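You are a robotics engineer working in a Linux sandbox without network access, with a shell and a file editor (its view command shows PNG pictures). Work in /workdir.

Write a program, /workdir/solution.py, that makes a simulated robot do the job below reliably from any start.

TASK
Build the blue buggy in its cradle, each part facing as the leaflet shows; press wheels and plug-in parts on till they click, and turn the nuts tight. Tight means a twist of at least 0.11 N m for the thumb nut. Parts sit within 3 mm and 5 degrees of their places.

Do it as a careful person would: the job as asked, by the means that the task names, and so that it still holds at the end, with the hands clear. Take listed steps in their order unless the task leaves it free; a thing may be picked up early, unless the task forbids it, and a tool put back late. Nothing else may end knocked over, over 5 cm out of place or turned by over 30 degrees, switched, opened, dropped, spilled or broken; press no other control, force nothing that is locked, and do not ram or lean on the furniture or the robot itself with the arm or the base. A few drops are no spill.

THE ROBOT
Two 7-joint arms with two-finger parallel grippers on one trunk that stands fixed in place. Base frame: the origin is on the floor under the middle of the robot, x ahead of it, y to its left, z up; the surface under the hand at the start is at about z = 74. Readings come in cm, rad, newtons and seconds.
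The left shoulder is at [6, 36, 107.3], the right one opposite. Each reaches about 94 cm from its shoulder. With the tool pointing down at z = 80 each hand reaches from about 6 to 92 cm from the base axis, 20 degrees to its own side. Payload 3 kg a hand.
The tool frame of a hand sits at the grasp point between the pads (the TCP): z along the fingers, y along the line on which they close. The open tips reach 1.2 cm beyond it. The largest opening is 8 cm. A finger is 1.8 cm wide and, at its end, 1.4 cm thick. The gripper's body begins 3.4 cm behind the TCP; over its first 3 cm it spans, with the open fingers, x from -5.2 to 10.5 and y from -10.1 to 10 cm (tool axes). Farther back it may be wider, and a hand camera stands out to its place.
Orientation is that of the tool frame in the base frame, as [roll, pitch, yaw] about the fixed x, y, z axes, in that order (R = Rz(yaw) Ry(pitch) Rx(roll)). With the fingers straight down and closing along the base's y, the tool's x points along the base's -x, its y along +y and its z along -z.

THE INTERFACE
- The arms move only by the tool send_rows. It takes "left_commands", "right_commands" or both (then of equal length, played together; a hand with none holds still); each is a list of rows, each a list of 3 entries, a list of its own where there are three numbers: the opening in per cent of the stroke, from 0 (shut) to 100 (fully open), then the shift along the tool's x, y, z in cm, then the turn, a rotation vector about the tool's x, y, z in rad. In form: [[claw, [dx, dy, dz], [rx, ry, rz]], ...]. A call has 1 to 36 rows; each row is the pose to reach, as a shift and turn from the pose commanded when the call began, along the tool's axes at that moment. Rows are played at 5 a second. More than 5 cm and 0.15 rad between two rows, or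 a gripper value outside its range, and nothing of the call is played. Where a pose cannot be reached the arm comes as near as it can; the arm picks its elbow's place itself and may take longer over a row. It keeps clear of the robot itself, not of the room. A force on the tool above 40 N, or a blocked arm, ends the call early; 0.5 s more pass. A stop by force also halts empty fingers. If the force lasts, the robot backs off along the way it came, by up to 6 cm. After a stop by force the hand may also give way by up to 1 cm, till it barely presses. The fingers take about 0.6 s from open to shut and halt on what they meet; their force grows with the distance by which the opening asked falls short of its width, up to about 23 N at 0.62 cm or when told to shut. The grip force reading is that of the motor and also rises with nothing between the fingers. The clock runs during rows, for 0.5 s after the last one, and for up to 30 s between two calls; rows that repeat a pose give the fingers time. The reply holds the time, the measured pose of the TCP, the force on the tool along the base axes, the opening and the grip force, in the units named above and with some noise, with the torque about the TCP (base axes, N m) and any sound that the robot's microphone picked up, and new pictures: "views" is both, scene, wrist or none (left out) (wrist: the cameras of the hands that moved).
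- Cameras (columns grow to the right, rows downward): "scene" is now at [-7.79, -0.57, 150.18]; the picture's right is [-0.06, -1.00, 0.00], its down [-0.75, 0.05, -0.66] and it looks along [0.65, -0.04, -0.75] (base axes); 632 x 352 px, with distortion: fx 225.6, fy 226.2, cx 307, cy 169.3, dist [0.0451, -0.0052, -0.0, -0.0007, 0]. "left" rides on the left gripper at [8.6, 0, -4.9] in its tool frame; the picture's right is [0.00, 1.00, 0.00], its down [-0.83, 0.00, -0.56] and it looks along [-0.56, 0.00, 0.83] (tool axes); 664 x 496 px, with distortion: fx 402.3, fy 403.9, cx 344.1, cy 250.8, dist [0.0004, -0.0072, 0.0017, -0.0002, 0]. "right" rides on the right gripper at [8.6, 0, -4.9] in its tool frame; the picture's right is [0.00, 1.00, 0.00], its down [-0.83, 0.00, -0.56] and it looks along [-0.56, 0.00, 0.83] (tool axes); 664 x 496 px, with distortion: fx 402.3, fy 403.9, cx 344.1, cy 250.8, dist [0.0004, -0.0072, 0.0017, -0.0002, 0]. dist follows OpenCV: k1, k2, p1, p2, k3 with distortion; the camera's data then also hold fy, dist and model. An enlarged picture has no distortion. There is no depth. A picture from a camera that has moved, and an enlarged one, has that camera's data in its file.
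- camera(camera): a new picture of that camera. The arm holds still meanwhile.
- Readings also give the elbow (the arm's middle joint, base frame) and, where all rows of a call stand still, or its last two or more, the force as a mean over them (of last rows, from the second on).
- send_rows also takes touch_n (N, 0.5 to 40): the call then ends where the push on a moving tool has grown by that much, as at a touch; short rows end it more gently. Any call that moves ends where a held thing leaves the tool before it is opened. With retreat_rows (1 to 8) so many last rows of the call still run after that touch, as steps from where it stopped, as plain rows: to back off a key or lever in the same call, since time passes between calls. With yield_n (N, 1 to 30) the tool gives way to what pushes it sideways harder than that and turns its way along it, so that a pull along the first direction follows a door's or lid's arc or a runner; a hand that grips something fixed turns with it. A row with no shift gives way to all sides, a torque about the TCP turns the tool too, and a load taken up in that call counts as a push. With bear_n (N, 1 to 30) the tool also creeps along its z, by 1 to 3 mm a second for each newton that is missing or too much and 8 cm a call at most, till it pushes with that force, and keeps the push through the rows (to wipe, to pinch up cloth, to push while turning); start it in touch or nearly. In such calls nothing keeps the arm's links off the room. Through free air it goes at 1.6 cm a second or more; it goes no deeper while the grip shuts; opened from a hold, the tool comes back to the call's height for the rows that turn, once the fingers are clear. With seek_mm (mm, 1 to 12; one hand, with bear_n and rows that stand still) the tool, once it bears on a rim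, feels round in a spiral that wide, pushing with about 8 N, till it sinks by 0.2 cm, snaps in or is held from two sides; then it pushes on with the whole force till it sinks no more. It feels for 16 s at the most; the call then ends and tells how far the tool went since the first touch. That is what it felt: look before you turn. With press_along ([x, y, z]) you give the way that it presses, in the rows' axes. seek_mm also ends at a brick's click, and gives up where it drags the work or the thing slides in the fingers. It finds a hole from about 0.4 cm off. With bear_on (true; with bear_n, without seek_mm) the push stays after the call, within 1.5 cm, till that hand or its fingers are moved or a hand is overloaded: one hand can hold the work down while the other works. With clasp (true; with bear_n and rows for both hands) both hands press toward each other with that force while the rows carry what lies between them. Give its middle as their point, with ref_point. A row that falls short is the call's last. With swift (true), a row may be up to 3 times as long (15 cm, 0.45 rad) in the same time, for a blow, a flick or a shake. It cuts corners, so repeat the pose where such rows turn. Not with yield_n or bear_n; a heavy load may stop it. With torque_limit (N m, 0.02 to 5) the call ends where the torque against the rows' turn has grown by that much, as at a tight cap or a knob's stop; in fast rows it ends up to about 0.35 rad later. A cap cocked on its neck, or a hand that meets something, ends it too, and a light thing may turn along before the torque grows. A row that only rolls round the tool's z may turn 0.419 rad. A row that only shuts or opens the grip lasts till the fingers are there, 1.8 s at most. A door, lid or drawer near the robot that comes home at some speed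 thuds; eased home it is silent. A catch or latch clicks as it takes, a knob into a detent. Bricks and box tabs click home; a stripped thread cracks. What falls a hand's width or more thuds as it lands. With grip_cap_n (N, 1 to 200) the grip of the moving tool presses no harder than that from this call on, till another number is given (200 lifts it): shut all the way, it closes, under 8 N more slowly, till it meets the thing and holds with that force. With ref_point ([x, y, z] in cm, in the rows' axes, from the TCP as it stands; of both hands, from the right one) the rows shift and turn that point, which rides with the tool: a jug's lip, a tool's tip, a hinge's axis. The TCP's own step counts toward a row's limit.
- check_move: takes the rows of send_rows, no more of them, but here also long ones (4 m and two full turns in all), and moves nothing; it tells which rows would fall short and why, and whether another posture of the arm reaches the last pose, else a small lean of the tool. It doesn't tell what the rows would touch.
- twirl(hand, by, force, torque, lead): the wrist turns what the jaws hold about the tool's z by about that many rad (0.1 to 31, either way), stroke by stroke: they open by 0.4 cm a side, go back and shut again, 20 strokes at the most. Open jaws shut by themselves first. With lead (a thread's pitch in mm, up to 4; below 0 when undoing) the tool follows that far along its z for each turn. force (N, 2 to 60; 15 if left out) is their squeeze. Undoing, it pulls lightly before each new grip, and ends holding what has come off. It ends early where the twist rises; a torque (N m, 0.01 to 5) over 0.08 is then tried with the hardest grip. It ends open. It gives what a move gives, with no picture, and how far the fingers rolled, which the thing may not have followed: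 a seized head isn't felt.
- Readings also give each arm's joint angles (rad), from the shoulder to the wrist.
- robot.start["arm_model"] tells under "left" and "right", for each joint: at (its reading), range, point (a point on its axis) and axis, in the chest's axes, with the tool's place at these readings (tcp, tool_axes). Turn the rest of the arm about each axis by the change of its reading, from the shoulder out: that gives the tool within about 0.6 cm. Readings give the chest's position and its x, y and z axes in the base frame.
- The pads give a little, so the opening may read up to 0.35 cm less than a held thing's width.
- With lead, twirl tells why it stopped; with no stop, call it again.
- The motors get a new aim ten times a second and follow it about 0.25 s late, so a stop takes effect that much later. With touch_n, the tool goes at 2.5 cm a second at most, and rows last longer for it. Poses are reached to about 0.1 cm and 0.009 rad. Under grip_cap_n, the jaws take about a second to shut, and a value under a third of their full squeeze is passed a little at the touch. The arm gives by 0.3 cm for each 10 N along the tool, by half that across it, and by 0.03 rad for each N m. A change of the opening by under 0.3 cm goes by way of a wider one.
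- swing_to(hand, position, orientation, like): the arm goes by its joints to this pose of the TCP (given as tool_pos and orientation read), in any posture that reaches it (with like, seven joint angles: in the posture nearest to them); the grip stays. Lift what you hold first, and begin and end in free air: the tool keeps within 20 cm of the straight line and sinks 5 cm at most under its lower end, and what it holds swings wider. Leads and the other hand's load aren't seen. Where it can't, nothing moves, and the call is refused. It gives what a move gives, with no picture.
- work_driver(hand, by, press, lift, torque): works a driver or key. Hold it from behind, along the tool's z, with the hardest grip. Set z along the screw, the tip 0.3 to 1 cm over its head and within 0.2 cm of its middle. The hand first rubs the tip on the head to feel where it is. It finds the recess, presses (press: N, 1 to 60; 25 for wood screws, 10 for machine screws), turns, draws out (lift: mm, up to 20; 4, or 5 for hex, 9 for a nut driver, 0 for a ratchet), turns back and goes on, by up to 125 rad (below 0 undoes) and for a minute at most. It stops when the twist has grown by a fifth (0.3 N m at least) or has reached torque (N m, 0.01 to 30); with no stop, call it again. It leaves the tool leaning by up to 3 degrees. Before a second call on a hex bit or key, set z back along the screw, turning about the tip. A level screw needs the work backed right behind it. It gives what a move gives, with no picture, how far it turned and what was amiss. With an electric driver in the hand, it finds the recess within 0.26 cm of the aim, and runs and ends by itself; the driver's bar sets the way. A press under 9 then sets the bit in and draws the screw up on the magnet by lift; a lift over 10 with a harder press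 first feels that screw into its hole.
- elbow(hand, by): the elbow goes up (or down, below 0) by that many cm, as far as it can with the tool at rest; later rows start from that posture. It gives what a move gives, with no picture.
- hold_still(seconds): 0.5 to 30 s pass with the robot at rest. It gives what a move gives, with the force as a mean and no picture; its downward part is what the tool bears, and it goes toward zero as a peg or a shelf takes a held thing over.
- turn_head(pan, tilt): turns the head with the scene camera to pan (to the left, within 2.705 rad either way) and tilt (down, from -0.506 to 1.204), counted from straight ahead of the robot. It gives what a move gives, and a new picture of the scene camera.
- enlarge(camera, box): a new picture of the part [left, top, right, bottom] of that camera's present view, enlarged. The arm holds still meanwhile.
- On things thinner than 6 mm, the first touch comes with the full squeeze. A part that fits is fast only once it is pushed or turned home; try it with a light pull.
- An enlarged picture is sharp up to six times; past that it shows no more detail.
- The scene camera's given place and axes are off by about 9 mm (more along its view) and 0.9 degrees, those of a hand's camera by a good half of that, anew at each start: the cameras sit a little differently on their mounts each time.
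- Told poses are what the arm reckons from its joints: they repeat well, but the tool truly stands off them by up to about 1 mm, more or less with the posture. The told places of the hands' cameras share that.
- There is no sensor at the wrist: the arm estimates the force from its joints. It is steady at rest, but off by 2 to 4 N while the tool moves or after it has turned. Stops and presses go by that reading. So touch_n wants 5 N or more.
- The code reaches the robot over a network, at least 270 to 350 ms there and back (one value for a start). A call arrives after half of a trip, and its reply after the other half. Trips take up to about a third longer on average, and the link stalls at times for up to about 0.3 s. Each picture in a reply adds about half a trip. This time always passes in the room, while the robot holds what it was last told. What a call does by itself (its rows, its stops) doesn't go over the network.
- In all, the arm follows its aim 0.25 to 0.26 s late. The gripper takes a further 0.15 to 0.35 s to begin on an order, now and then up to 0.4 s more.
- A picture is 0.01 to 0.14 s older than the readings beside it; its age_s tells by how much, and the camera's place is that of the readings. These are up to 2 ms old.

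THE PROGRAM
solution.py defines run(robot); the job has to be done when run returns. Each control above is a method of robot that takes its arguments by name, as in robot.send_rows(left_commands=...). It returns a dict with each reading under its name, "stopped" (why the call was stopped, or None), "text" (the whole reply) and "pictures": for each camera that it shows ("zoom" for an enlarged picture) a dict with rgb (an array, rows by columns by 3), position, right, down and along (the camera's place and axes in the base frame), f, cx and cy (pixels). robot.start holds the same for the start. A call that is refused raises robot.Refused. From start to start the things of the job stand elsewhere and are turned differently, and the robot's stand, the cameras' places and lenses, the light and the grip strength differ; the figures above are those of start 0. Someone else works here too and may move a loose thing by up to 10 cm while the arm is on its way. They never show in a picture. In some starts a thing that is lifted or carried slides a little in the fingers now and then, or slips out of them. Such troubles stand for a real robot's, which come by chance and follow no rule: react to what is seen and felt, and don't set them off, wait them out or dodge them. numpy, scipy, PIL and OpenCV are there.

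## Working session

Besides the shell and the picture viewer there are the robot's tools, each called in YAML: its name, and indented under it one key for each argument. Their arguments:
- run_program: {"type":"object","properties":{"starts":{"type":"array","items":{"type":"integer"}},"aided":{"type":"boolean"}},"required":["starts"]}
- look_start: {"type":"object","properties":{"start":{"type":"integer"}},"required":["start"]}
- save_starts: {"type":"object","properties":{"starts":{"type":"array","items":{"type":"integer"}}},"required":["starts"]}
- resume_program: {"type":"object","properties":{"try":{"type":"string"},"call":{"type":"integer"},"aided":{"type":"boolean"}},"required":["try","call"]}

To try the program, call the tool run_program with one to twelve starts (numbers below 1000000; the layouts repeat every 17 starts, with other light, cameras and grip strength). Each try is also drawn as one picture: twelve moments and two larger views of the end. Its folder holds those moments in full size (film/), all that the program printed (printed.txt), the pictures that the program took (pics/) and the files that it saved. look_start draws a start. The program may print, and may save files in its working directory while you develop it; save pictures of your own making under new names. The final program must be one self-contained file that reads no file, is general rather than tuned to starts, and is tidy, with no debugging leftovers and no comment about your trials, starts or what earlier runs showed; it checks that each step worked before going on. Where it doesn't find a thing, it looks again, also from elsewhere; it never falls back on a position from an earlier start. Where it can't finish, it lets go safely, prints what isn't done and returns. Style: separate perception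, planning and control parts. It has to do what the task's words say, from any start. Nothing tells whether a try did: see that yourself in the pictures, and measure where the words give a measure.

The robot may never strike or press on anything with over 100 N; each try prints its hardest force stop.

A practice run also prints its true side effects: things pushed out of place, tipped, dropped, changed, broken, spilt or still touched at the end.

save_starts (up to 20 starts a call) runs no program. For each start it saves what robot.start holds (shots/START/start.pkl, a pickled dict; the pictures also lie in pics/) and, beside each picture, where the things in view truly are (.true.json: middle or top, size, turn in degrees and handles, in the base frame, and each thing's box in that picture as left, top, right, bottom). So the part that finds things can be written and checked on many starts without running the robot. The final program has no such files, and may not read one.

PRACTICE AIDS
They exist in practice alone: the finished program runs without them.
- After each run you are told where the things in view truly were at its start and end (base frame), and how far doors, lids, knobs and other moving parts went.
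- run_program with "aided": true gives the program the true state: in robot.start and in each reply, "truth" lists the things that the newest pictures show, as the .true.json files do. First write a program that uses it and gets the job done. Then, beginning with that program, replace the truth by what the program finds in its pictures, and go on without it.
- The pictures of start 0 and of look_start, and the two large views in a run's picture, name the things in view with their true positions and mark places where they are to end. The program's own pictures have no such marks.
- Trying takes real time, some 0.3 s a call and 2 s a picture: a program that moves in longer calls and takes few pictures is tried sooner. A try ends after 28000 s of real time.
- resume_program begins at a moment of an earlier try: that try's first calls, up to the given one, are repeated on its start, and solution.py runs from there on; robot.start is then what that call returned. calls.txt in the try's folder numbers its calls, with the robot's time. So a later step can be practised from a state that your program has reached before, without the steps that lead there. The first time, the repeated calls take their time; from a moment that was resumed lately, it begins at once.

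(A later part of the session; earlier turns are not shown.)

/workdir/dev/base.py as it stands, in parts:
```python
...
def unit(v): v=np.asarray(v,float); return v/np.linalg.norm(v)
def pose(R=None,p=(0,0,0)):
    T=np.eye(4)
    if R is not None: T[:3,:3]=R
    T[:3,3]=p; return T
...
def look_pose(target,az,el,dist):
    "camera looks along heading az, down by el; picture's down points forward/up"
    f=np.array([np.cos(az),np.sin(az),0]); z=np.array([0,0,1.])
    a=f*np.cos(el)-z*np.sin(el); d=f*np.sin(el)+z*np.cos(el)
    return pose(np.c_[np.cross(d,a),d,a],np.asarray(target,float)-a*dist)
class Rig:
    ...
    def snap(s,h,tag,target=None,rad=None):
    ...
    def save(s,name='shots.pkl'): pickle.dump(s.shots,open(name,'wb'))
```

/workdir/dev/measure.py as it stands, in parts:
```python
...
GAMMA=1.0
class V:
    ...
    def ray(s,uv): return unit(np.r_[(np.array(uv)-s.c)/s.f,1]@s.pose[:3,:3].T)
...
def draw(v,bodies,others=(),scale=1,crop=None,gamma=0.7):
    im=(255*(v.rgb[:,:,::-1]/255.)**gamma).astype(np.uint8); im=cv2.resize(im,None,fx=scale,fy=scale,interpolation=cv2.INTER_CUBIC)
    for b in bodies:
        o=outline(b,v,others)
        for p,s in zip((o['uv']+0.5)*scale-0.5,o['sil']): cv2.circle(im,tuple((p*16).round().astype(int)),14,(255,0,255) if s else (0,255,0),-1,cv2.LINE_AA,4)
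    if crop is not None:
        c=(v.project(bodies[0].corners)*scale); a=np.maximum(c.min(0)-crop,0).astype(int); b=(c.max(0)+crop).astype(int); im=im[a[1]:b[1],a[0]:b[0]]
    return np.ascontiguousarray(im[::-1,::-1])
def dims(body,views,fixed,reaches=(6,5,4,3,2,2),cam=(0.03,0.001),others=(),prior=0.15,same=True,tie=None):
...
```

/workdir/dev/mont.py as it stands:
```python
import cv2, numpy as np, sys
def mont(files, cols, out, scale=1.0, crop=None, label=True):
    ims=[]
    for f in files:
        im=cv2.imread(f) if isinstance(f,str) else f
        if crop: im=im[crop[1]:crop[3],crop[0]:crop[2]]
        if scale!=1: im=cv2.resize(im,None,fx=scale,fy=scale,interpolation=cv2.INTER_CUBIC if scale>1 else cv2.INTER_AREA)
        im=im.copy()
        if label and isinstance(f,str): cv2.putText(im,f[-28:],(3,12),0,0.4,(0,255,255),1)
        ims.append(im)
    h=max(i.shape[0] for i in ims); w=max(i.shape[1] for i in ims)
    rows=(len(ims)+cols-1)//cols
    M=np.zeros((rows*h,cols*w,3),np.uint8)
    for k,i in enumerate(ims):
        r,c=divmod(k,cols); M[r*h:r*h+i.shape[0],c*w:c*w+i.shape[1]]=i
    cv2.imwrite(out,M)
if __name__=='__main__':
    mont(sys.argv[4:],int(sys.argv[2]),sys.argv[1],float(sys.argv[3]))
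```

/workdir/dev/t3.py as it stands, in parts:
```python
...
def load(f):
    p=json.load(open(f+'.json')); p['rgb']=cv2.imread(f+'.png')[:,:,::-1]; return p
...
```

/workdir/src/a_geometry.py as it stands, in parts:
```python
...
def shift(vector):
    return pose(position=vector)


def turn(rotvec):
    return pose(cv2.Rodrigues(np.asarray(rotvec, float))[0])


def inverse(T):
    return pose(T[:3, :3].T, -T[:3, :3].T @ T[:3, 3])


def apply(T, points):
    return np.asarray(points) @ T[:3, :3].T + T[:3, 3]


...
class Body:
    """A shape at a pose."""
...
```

View /workdir/dev/v2.png

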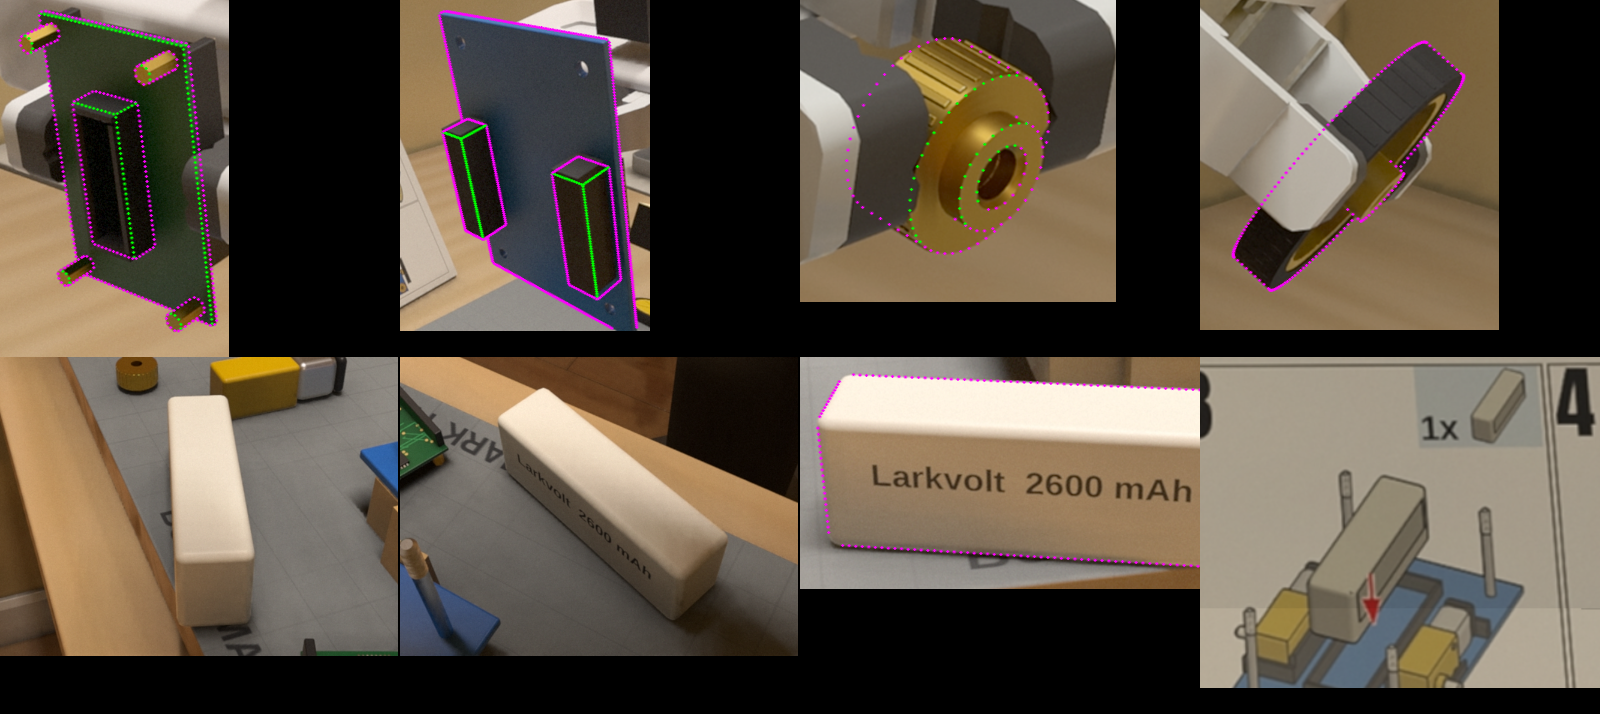

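```bash
cd /workdir
cat > dev/t9.py <<'E'
exec(open('/workdir/dev/measure.py').read())
S=pickle.load(open('runs/003_start0/shots.pkl','rb')); corr,P=pickle.load(open('dev/poses0.pkl','rb'))
def tri(obs):
    A=0;b=0
    for i,uv in obs:
        v=V(S[i],corr['left']); d=v.ray([663-uv[0],495-uv[1]]); P=np.eye(3)-np.outer(d,d); A=A+P; b=b+P@v.pose[:3,3]
    return np.linalg.solve(A,b)
z=lambda c,x,y:((x-385*c)/0.58,(y-866)/0.58)
L=np.array([tri([(70,z(1,*a)),(71,z(2,*b))]) for a,b in zip([(479,1106),(534,1092),(589,1078),(644,1064)],[(879,1028),(936,1015),(990,1002),(1043,990)])]); print(L.round(2),np.linalg.norm(L[0]-L[3]))
d=L[0]-L[3]; c=L.mean(0); GAMMA=1.6
b=Body(STRIP,shift(c-1.43*Z)@turn(Z*np.arctan2(d[1],d[0]))); vs=[V(s,corr['left']) for s in S if s['tag']=='strip']
dims(b,vs,[(0,0),(0,1),(0,5)],reaches=(8,8,6,5,4,3,2,2),cam=(0.02,0.0005))
P['strip']=b.pose; pickle.dump((corr,P),open('dev/poses0.pkl','wb'))
mont([draw(vs[i],[b],crop=15,scale=0.9) for i in(1,2,3)],3,'dev/v.png')
E
python3 dev/t9.py
cat > src/d_kinematics.py <<'E'


# ======================================================================================
# Planning
# ======================================================================================

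class Linkage:
    """The kinematics of one arm. It prefers postures with the elbow straight up."""

    MARGIN = 0.1

    def __init__(self, start, hand):
        model = start['arm_model'][hand]
        chest = pose(np.transpose(start['chest axes']), start['chest position'])
        self.zero = np.array(model['at'])
        self.lowest, self.highest = np.transpose(model['range']) + [[self.MARGIN], [-self.MARGIN]]
        self.points = apply(chest, model['point'])
        self.axes = unit(model['axis']) @ chest[:3, :3].T
        self.tool = chest @ pose(np.transpose(model['tool_axes']), model['tcp'])

    def forward(self, joints):
        """Tool poses, joint points and joint axes for rows of joint angles."""
        R, p = np.tile(np.eye(3), (len(joints), 1, 1)), np.zeros((len(joints), 3))
        points, axes = [], []
        for point, axis, angle in zip(self.points, self.axes, (joints - self.zero).T[:, :, None, None]):
            points.append(R @ point + p)
            axes.append(R @ axis)
            K = np.cross(np.eye(3), axis)
            R = R @ (np.eye(3) + np.sin(angle) * K + (1 - np.cos(angle)) * (K @ K))
            p = points[-1] - R @ point
        tools = np.tile(np.eye(4), (len(joints), 1, 1))
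        tools[:, :3, :3], tools[:, :3, 3] = R, p
        return tools @ self.tool, np.stack(points, 1), np.stack(axes, 1)

    def descend(self, targets, joints):
        """Joint angles near the given ones that reach the targets, and whether they do."""
        for posture_weight in [4] * 14 + [0.5] * 4 + [0] * 5:
            tools, points, axes = self.forward(joints)
            twist = Rotation.from_matrix(targets[:, :3, :3] @ tools[:, :3, :3].transpose(0, 2, 1)).as_rotvec()
            error = np.c_[targets[:, :3, 3] - tools[:, :3, 3], 25 * twist]
            J = np.concatenate([np.cross(axes, tools[:, None, :3, 3] - points), 25 * axes], 2)
            pull = posture_weight ** 2 * np.eye(7)[2]
            step = np.linalg.solve(J @ J.transpose(0, 2, 1) + np.diag(pull + 4),
                                   J @ error[:, :, None] - (pull * joints)[:, :, None])[:, :, 0]
            step /= np.maximum(1, np.abs(step).max(1, keepdims=True) / 0.5)
            joints = np.clip(joints + step, self.lowest, self.highest)
        return joints, np.linalg.norm(error, axis=1) < 0.15

    def solve(self, targets):
        """For each tool pose the easiest posture and its strain (infinite where there is none)."""
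        targets = np.reshape(targets, (-1, 4, 4))
        guesses = np.tile([[0, 0.3, 0, 2.1, roll, 0.9, 0] for roll in (0, 1.4, -1.4)], (len(targets), 1))
        wanted = np.repeat(targets, 3, 0)
        reach = wanted[:, :3, 3] - 20 * wanted[:, :3, 2] - self.points[0]
        guesses[:, 0] = np.arctan2(reach[:, 1], reach[:, 0]) * self.axes[0, 2]
        tools, _, axes = self.forward(guesses)
        have, want = tools[:, :3, :2].transpose(0, 2, 1), wanted[:, :3, :2].transpose(0, 2, 1)
        spin = np.arctan2(dot(np.cross(have, want).sum(1), axes[:, 6]), dot(have, want).sum(1))
        middle = (self.lowest + self.highest) / 2
        guesses[:, 6] = (spin - middle[6] + np.pi) % (2 * np.pi) - np.pi + middle[6]
        joints, reached = self.descend(wanted, np.clip(guesses, self.lowest, self.highest))
        room = np.minimum(joints - self.lowest, self.highest - joints)
        strain = (joints ** 2 @ [0, 0, 1, 0, 0.15, 0, 0.03] + 2 * np.maximum(0, 0.35 - room).sum(1)
                  + 3 * np.maximum(0, 0.3 - joints[:, 5]) + 2 * np.maximum(0, 1 - joints[:, 3]))
        strain = np.where(reached, strain, np.inf).reshape(-1, 3)
        return joints.reshape(-1, 3, 7)[np.arange(len(targets)), strain.argmin(1)], strain.min(1)

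    def limbs(self, joints):
        """Points along the middle of the arm, from the elbow to the hand, for rows of joint angles."""
        tools, points, _ = self.forward(np.atleast_2d(joints))
        tips, along = tools[:, :3, 3], tools[:, :3, 2]
        forearm = [points[:, 3] + share * (points[:, 4] - points[:, 3]) for share in np.linspace(0, 1, 6)]
        return np.stack(forearm + [tips - back * along for back in (25, 19, 13)], 1)
E
cat > solution.py <<'E'
import sys,os,time,pickle
for f in ('a_geometry','d_kinematics'): exec(open(f'/workdir/src/{f}.py').read())
sys.path.insert(0,'/workdir/dev')
from base import Rig, look_pose
def run(robot):
    g=Rig(robot); L={h:Linkage(robot.start,h) for h in('left','right')}; t0=time.time()
    def swing(h,T):
        q,c=L[h].solve(T)
        try:
            g.r=robot.swing_to(hand=h,position=T[:3,3].tolist(),orientation=Rotation.from_matrix(T[:3,:3]).as_euler('xyz').tolist(),like=q[0].tolist())
        except robot.Refused as e: print('REFUSED',e,c); return False
        if g.r['stopped']: print(g.r['stopped'])
        log.append((h,c.round(1),q[0].round(2),(g.r[h+'_joint angles']-q[0]).round(2),g.r['clock'],round(time.time()-t0,1))); return True
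    log=[]
    p=robot.start['pictures']['scene']; im=p['rgb'].astype(float)
    m=((im[...,2]>1.5*im[...,0]+10)&(im[...,2]>1.15*im[...,1])).astype(np.uint8); m=cv2.morphologyEx(m,cv2.MORPH_CLOSE,np.ones((3,3)))
    n,lab,st,ce=cv2.connectedComponentsWithStats(m); C=[]
    for i in range(1,n):
        d=p['along']+p['right']*(ce[i,0]-p['cx'])/p['f']+p['down']*(ce[i,1]-p['cy'])/p['f']; w=p['position']+d*(78.4-p['position'][2])/d[2]
        if st[i,4]>200 and w[0]<70 and abs(w[1])<45: C.append(w)
    c=max(C,key=lambda w:w[1]); c[2]=77
    down=pose(np.diag([-1.,1,-1])); park={h:shift([30,38*s,108])@down for h,s in(('left',1),('right',-1))}
    swing('right',park['right'])
    for h,s in(('left',1),('right',-1)):
        for x,y,az,el,d in((0,30,0,62,40),(-3,4,0,75,36),(0,4,50,45,30),(3,0,-140,65,32),(0,8,-80,38,30),(2,30,-120,68,40)):
            if swing(h,look_pose(c+[x,y*s,0],az*s*DEG,el*DEG,d)@inverse(g.mount)): g.snap(h,'survey')
        if h=='left': swing(h,park[h])
    g.shots.append(dict(p,hand='scene',tag='scene',centre=c)); g.save(); pickle.dump(log,open('log.pkl','wb')); print(c.round(1),round(t0%10000),round(time.time()-t0))
E
```

```text
[[59.95 42.22 75.58]
 [60.29 40.86 75.58]
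 [60.64 39.5  75.6 ]
 [60.98 38.12 75.59]] 4.22944649804993
   white  [-2.800,2.789] [-0.500,0.587] [0.608,1.400]
   white  [-2.164,2.154] [-0.508,0.589] [-0.200,0.702]
   yellow  [-2.369,-1.853] [-0.217,0.302] [1.421,1.451]
   yellow  [-0.966,-0.448] [-0.217,0.299] [1.422,1.452]
   yellow  [0.438,0.956] [-0.217,0.301] [1.421,1.451]
   yellow  [1.843,2.360] [-0.216,0.300] [1.422,1.452]
  med res 0.23 pos [60.54 40.17 74.19] rpy [ -0.1   0.1 103.9]
```

View /workdir/dev/v.png

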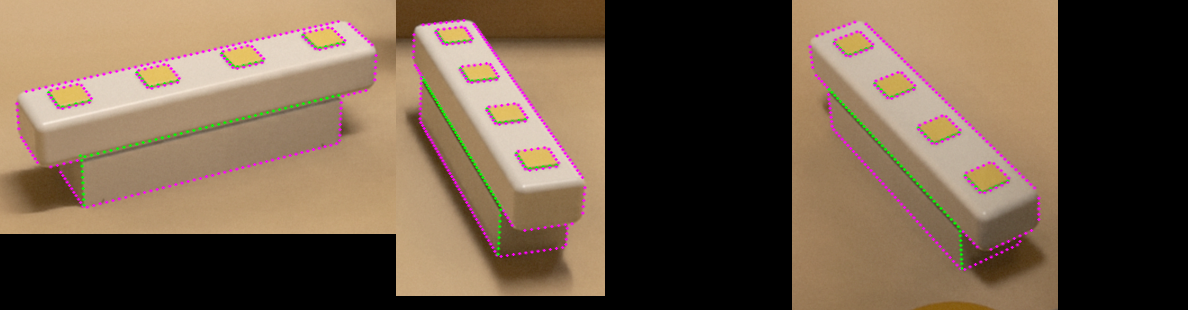

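run_program:
  starts: [1,7,13]
  aided: true

```text
start 1: the program ran to its end; ended at 47 s after 26 calls; force stops 0; side effects: none; picture: runs/005_start1/film.png
truly, at the start (base frame, cm): drive motor middle [36.6, 19.4, 76.9], turned 5.0 degrees; drive motor middle [36.6, -7.4, 76.9], turned 175.0 degrees; buggy battery middle [29.6, 29.9, 77.4], turned -105.0 degrees; deck spacer middle [54.5, 17.1, 77.7], turned 63.0 degrees; deck spacer middle [41.1, 14.4, 77.7], turned 11.0 degrees; deck spacer middle [62.6, 38.9, 75.9], turned -91.0 degrees; deck spacer middle [57.7, 30.0, 77.7], turned -70.0 degrees; upper deck middle [50.0, -9.0, 77.4], turned -90.0 degrees; drive wheel middle [50.6, 24.2, 76.5], turned 2.0 degrees; drive wheel middle [35.1, -21.0, 76.5], turned 98.0 degrees; thumb nut middle [58.6, 44.4, 74.6], turned -143.0 degrees; thumb nut middle [57.8, 16.6, 76.4], turned 165.0 degrees; thumb nut middle [38.7, 28.3, 76.4], turned -128.0 degrees; thumb nut middle [54.3, 38.7, 76.4], turned 165.0 degrees; computer board middle [25.0, -12.9, 76.1], turned 20.0 degrees; driver board middle [35.7, -31.5, 75.1], turned 159.0 degrees
truly, at the end (base frame, cm): drive motor middle [36.6, 19.4, 76.9], turned 5.0 degrees; drive motor middle [36.6, -7.4, 76.9], turned 175.0 degrees; buggy battery middle [29.6, 29.9, 77.4], turned -105.0 degrees; deck spacer middle [54.5, 17.1, 77.7], turned 63.0 degrees; deck spacer middle [41.1, 14.4, 77.7], turned 11.0 degrees; deck spacer middle [62.6, 38.9, 75.9], turned -91.0 degrees; deck spacer middle [57.7, 30.0, 77.7], turned -70.0 degrees; upper deck middle [50.0, -9.0, 77.4], turned -90.0 degrees; drive wheel middle [50.6, 24.2, 76.5], turned 2.0 degrees; drive wheel middle [35.1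, -21.0, 76.5], turned 98.0 degrees; thumb nut middle [58.6, 44.4, 74.6], turned -143.0 degrees; thumb nut middle [57.8, 16.6, 76.4], turned 165.0 degrees; thumb nut middle [38.7, 28.3, 76.4], turned -128.0 degrees; thumb nut middle [54.3, 38.7, 76.4], turned 165.0 degrees; computer board middle [25.0, -12.9, 76.1], turned 20.0 degrees; driver board middle [35.7, -31.5, 75.1], turned 159.0 degrees
[43.8  7.  77. ] 5523 57

start 7: the program ran to its end; ended at 50 s after 26 calls; force stops 0; side effects: none; picture: runs/005_start7/film.png
truly, at the start (base frame, cm): drive motor middle [41.6, 19.4, 76.9], turned 5.0 degrees; drive motor middle [41.6, -7.3, 76.9], turned 175.0 degrees; buggy battery middle [35.7, 41.8, 77.0], turned 16.0 degrees; deck spacer middle [45.2, 15.0, 77.7], turned -158.0 degrees; deck spacer middle [36.8, 10.2, 77.7], turned -123.0 degrees; deck spacer middle [40.2, 33.1, 77.7], turned 125.0 degrees; deck spacer middle [52.4, 34.0, 77.7], turned -15.0 degrees; upper deck middle [57.3, -6.2, 77.4], turned 89.0 degrees; drive wheel middle [60.2, 39.4, 76.5], turned -93.0 degrees; drive wheel middle [63.2, -20.9, 76.5], turned 151.0 degrees; thumb nut middle [47.7, 42.3, 74.6], turned 161.0 degrees; thumb nut middle [61.7, 3.5, 76.4], turned 2.0 degrees; thumb nut middle [66.2, 44.8, 74.6], turned -174.0 degrees; thumb nut middle [34.4, 22.8, 76.4], turned 27.0 degrees; computer board middle [60.1, -30.4, 76.1], turned 83.0 degrees; driver board middle [50.4, -34.6, 75.1], turned 77.0 degrees
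truly, at the end (base frame, cm): drive motor middle [41.6, 19.4, 76.9], turned 5.0 degrees; drive motor middle [41.6, -7.3, 76.9], turned 175.0 degrees; buggy battery middle [35.7, 41.8, 77.0], turned 16.0 degrees; deck spacer middle [45.2, 15.0, 77.7], turned -158.0 degrees; deck spacer middle [36.8, 10.2, 77.7], turned -123.0 degrees; deck spacer middle [40.2, 33.1, 77.7], turned 125.0 degrees; deck spacer middle [52.4, 34.0, 77.7], turned -15.0 degrees; upper deck middle [57.3, -6.2, 77.4], turned 89.0 degrees; drive wheel middle [60.2, 39.4, 76.5], turned -93.0 degrees; drive wheel middle [63.2, -20.9, 76.5], turned 151.0 degrees; thumb nut middle [47.7, 42.3, 74.6], turned 161.0 degrees; thumb nut middle [61.7, 3.5, 76.4], turned 2.0 degrees; thumb nut middle [66.2, 44.8, 74.6], turned -174.0 degrees; thumb nut middle [34.4, 22.8, 76.4], turned 27.0 degrees; computer board middle [60.1, -30.4, 76.1], turned 83.0 degrees; driver board middle [50.4, -34.6, 75.1], turned 77.0 degrees
[47.6  4.5 77. ] 5523 58

start 13: the program ran to its end; ended at 45 s after 26 calls; force stops 0; side effects: none; picture: runs/005_start13/film.png
truly, at the start (base frame, cm): drive motor middle [36.6, 4.4, 76.9], turned 5.0 degrees; drive motor middle [36.6, -22.3, 76.9], turned 175.0 degrees; buggy battery middle [36.5, 27.8, 76.8], turned 1.0 degrees; deck spacer middle [54.5, 22.8, 77.7], turned 77.0 degrees; deck spacer middle [39.7, 9.6, 77.7], turned 162.0 degrees; deck spacer middle [39.4, 16.0, 77.7], turned 12.0 degrees; deck spacer middle [54.0, -13.5, 77.7], turned 167.0 degrees; upper deck middle [42.5, -33.8, 77.4], turned 149.0 degrees; drive wheel middle [59.8, 23.5, 76.5], turned 87.0 degrees; drive wheel middle [28.2, -35.6, 76.5], turned -2.0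 degrees; thumb nut middle [45.6, 28.2, 74.6], turned 64.0 degrees; thumb nut middle [26.1, 18.9, 74.6], turned -95.0 degrees; thumb nut middle [26.2, 5.8, 74.6], turned 160.0 degrees; thumb nut middle [26.1, -5.7, 74.6], turned -92.0 degrees; computer board middle [42.0, -47.2, 75.0], turned -90.0 degrees; driver board middle [60.1, -36.9, 76.9], turned -128.0 degrees
truly, at the end (base frame, cm): drive motor middle [36.6, 4.4, 76.9], turned 5.0 degrees; drive motor middle [36.6, -22.3, 76.9], turned 175.0 degrees; buggy battery middle [36.5, 27.8, 76.8], turned 1.0 degrees; deck spacer middle [54.5, 22.8, 77.7], turned 77.0 degrees; deck spacer middle [39.7, 9.6, 77.7], turned 162.0 degrees; deck spacer middle [39.4, 16.0, 77.7], turned 12.0 degrees; deck spacer middle [54.0, -13.5, 77.7], turned 167.0 degrees; upper deck middle [42.5, -33.8, 77.4], turned 149.0 degrees; drive wheel middle [59.8, 23.5, 76.5], turned 87.0 degrees; drive wheel middle [28.2, -35.6, 76.5], turned -2.0 degrees; thumb nut middle [45.6, 28.2, 74.6], turned 64.0 degrees; thumb nut middle [26.1, 18.9, 74.6], turned -95.0 degrees; thumb nut middle [26.2, 5.8, 74.6], turned 160.0 degrees; thumb nut middle [26.1, -5.7, 74.6], turned -92.0 degrees; computer board middle [42.0, -47.2, 75.0], turned -90.0 degrees; driver board middle [60.1, -36.9, 76.9], turned -128.0 degrees
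[42.9 -7.9 77. ] 5522 56
```

```bash
cd /workdir && ls runs && python3 -c "
import pickle,glob,numpy as np
np.set_printoptions(suppress=True)
for l in pickle.load(open(glob.glob('runs/*start13/log.pkl')[0],'rb'))[:8]: print(*l)"
```

```text
002_start0
003_start0
004_start0
005_start1
005_start13
005_start7
right [0.6] [-0.08 -1.08 -0.    2.88  0.    1.34 -0.08] [ 0.01 -0.01 -0.01  0.   -0.   -0.    0.  ] 2.5 2.7
left [0.3] [ 0.46 -0.75  0.    2.74  0.05  1.25  0.44] [ 0.   -0.01 -0.    0.   -0.   -0.    0.01] 4.5 4.7
left [0.] [0.82 0.04 0.   2.07 0.26 1.28 0.72] [-0.08  0.    0.08 -0.   -0.    0.   -0.  ] 7.2 8.4
left [inf] [ 1.16  0.25 -0.09  2.06 -0.19  0.91  1.98] [ 0.04  0.   -0.04 -0.    0.01  0.01  0.08] 10.5 13.0
left [0.1] [ 0.77  0.22  0.    1.98 -0.2   0.93 -1.55] [-0.08  0.    0.09 -0.   -0.02  0.    0.02] 16.8 19.4
left [0.5] [ 0.56 -0.22 -0.    2.78  0.56  0.44 -1.33] [-0.   -0.    0.01  0.    0.01 -0.   -0.01] 19.5 23.3
left [0.1] [ 0.24 -0.38 -0.    2.48 -0.25  0.99 -1.72] [ 0.01 -0.   -0.01 -0.   -0.    0.    0.  ] 22.2 27.3
left [0.6] [-0.08 -1.08 -0.    2.88 -0.    1.34 -0.08] [-0. -0.  0.  0.  0.  0.  0.] 25.9 31.9
```

```bash
cd /workdir && sed -i 's/(0,4,50,45,30)/(0,4,28,45,30)/' solution.py
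```

```text
(no output)
```

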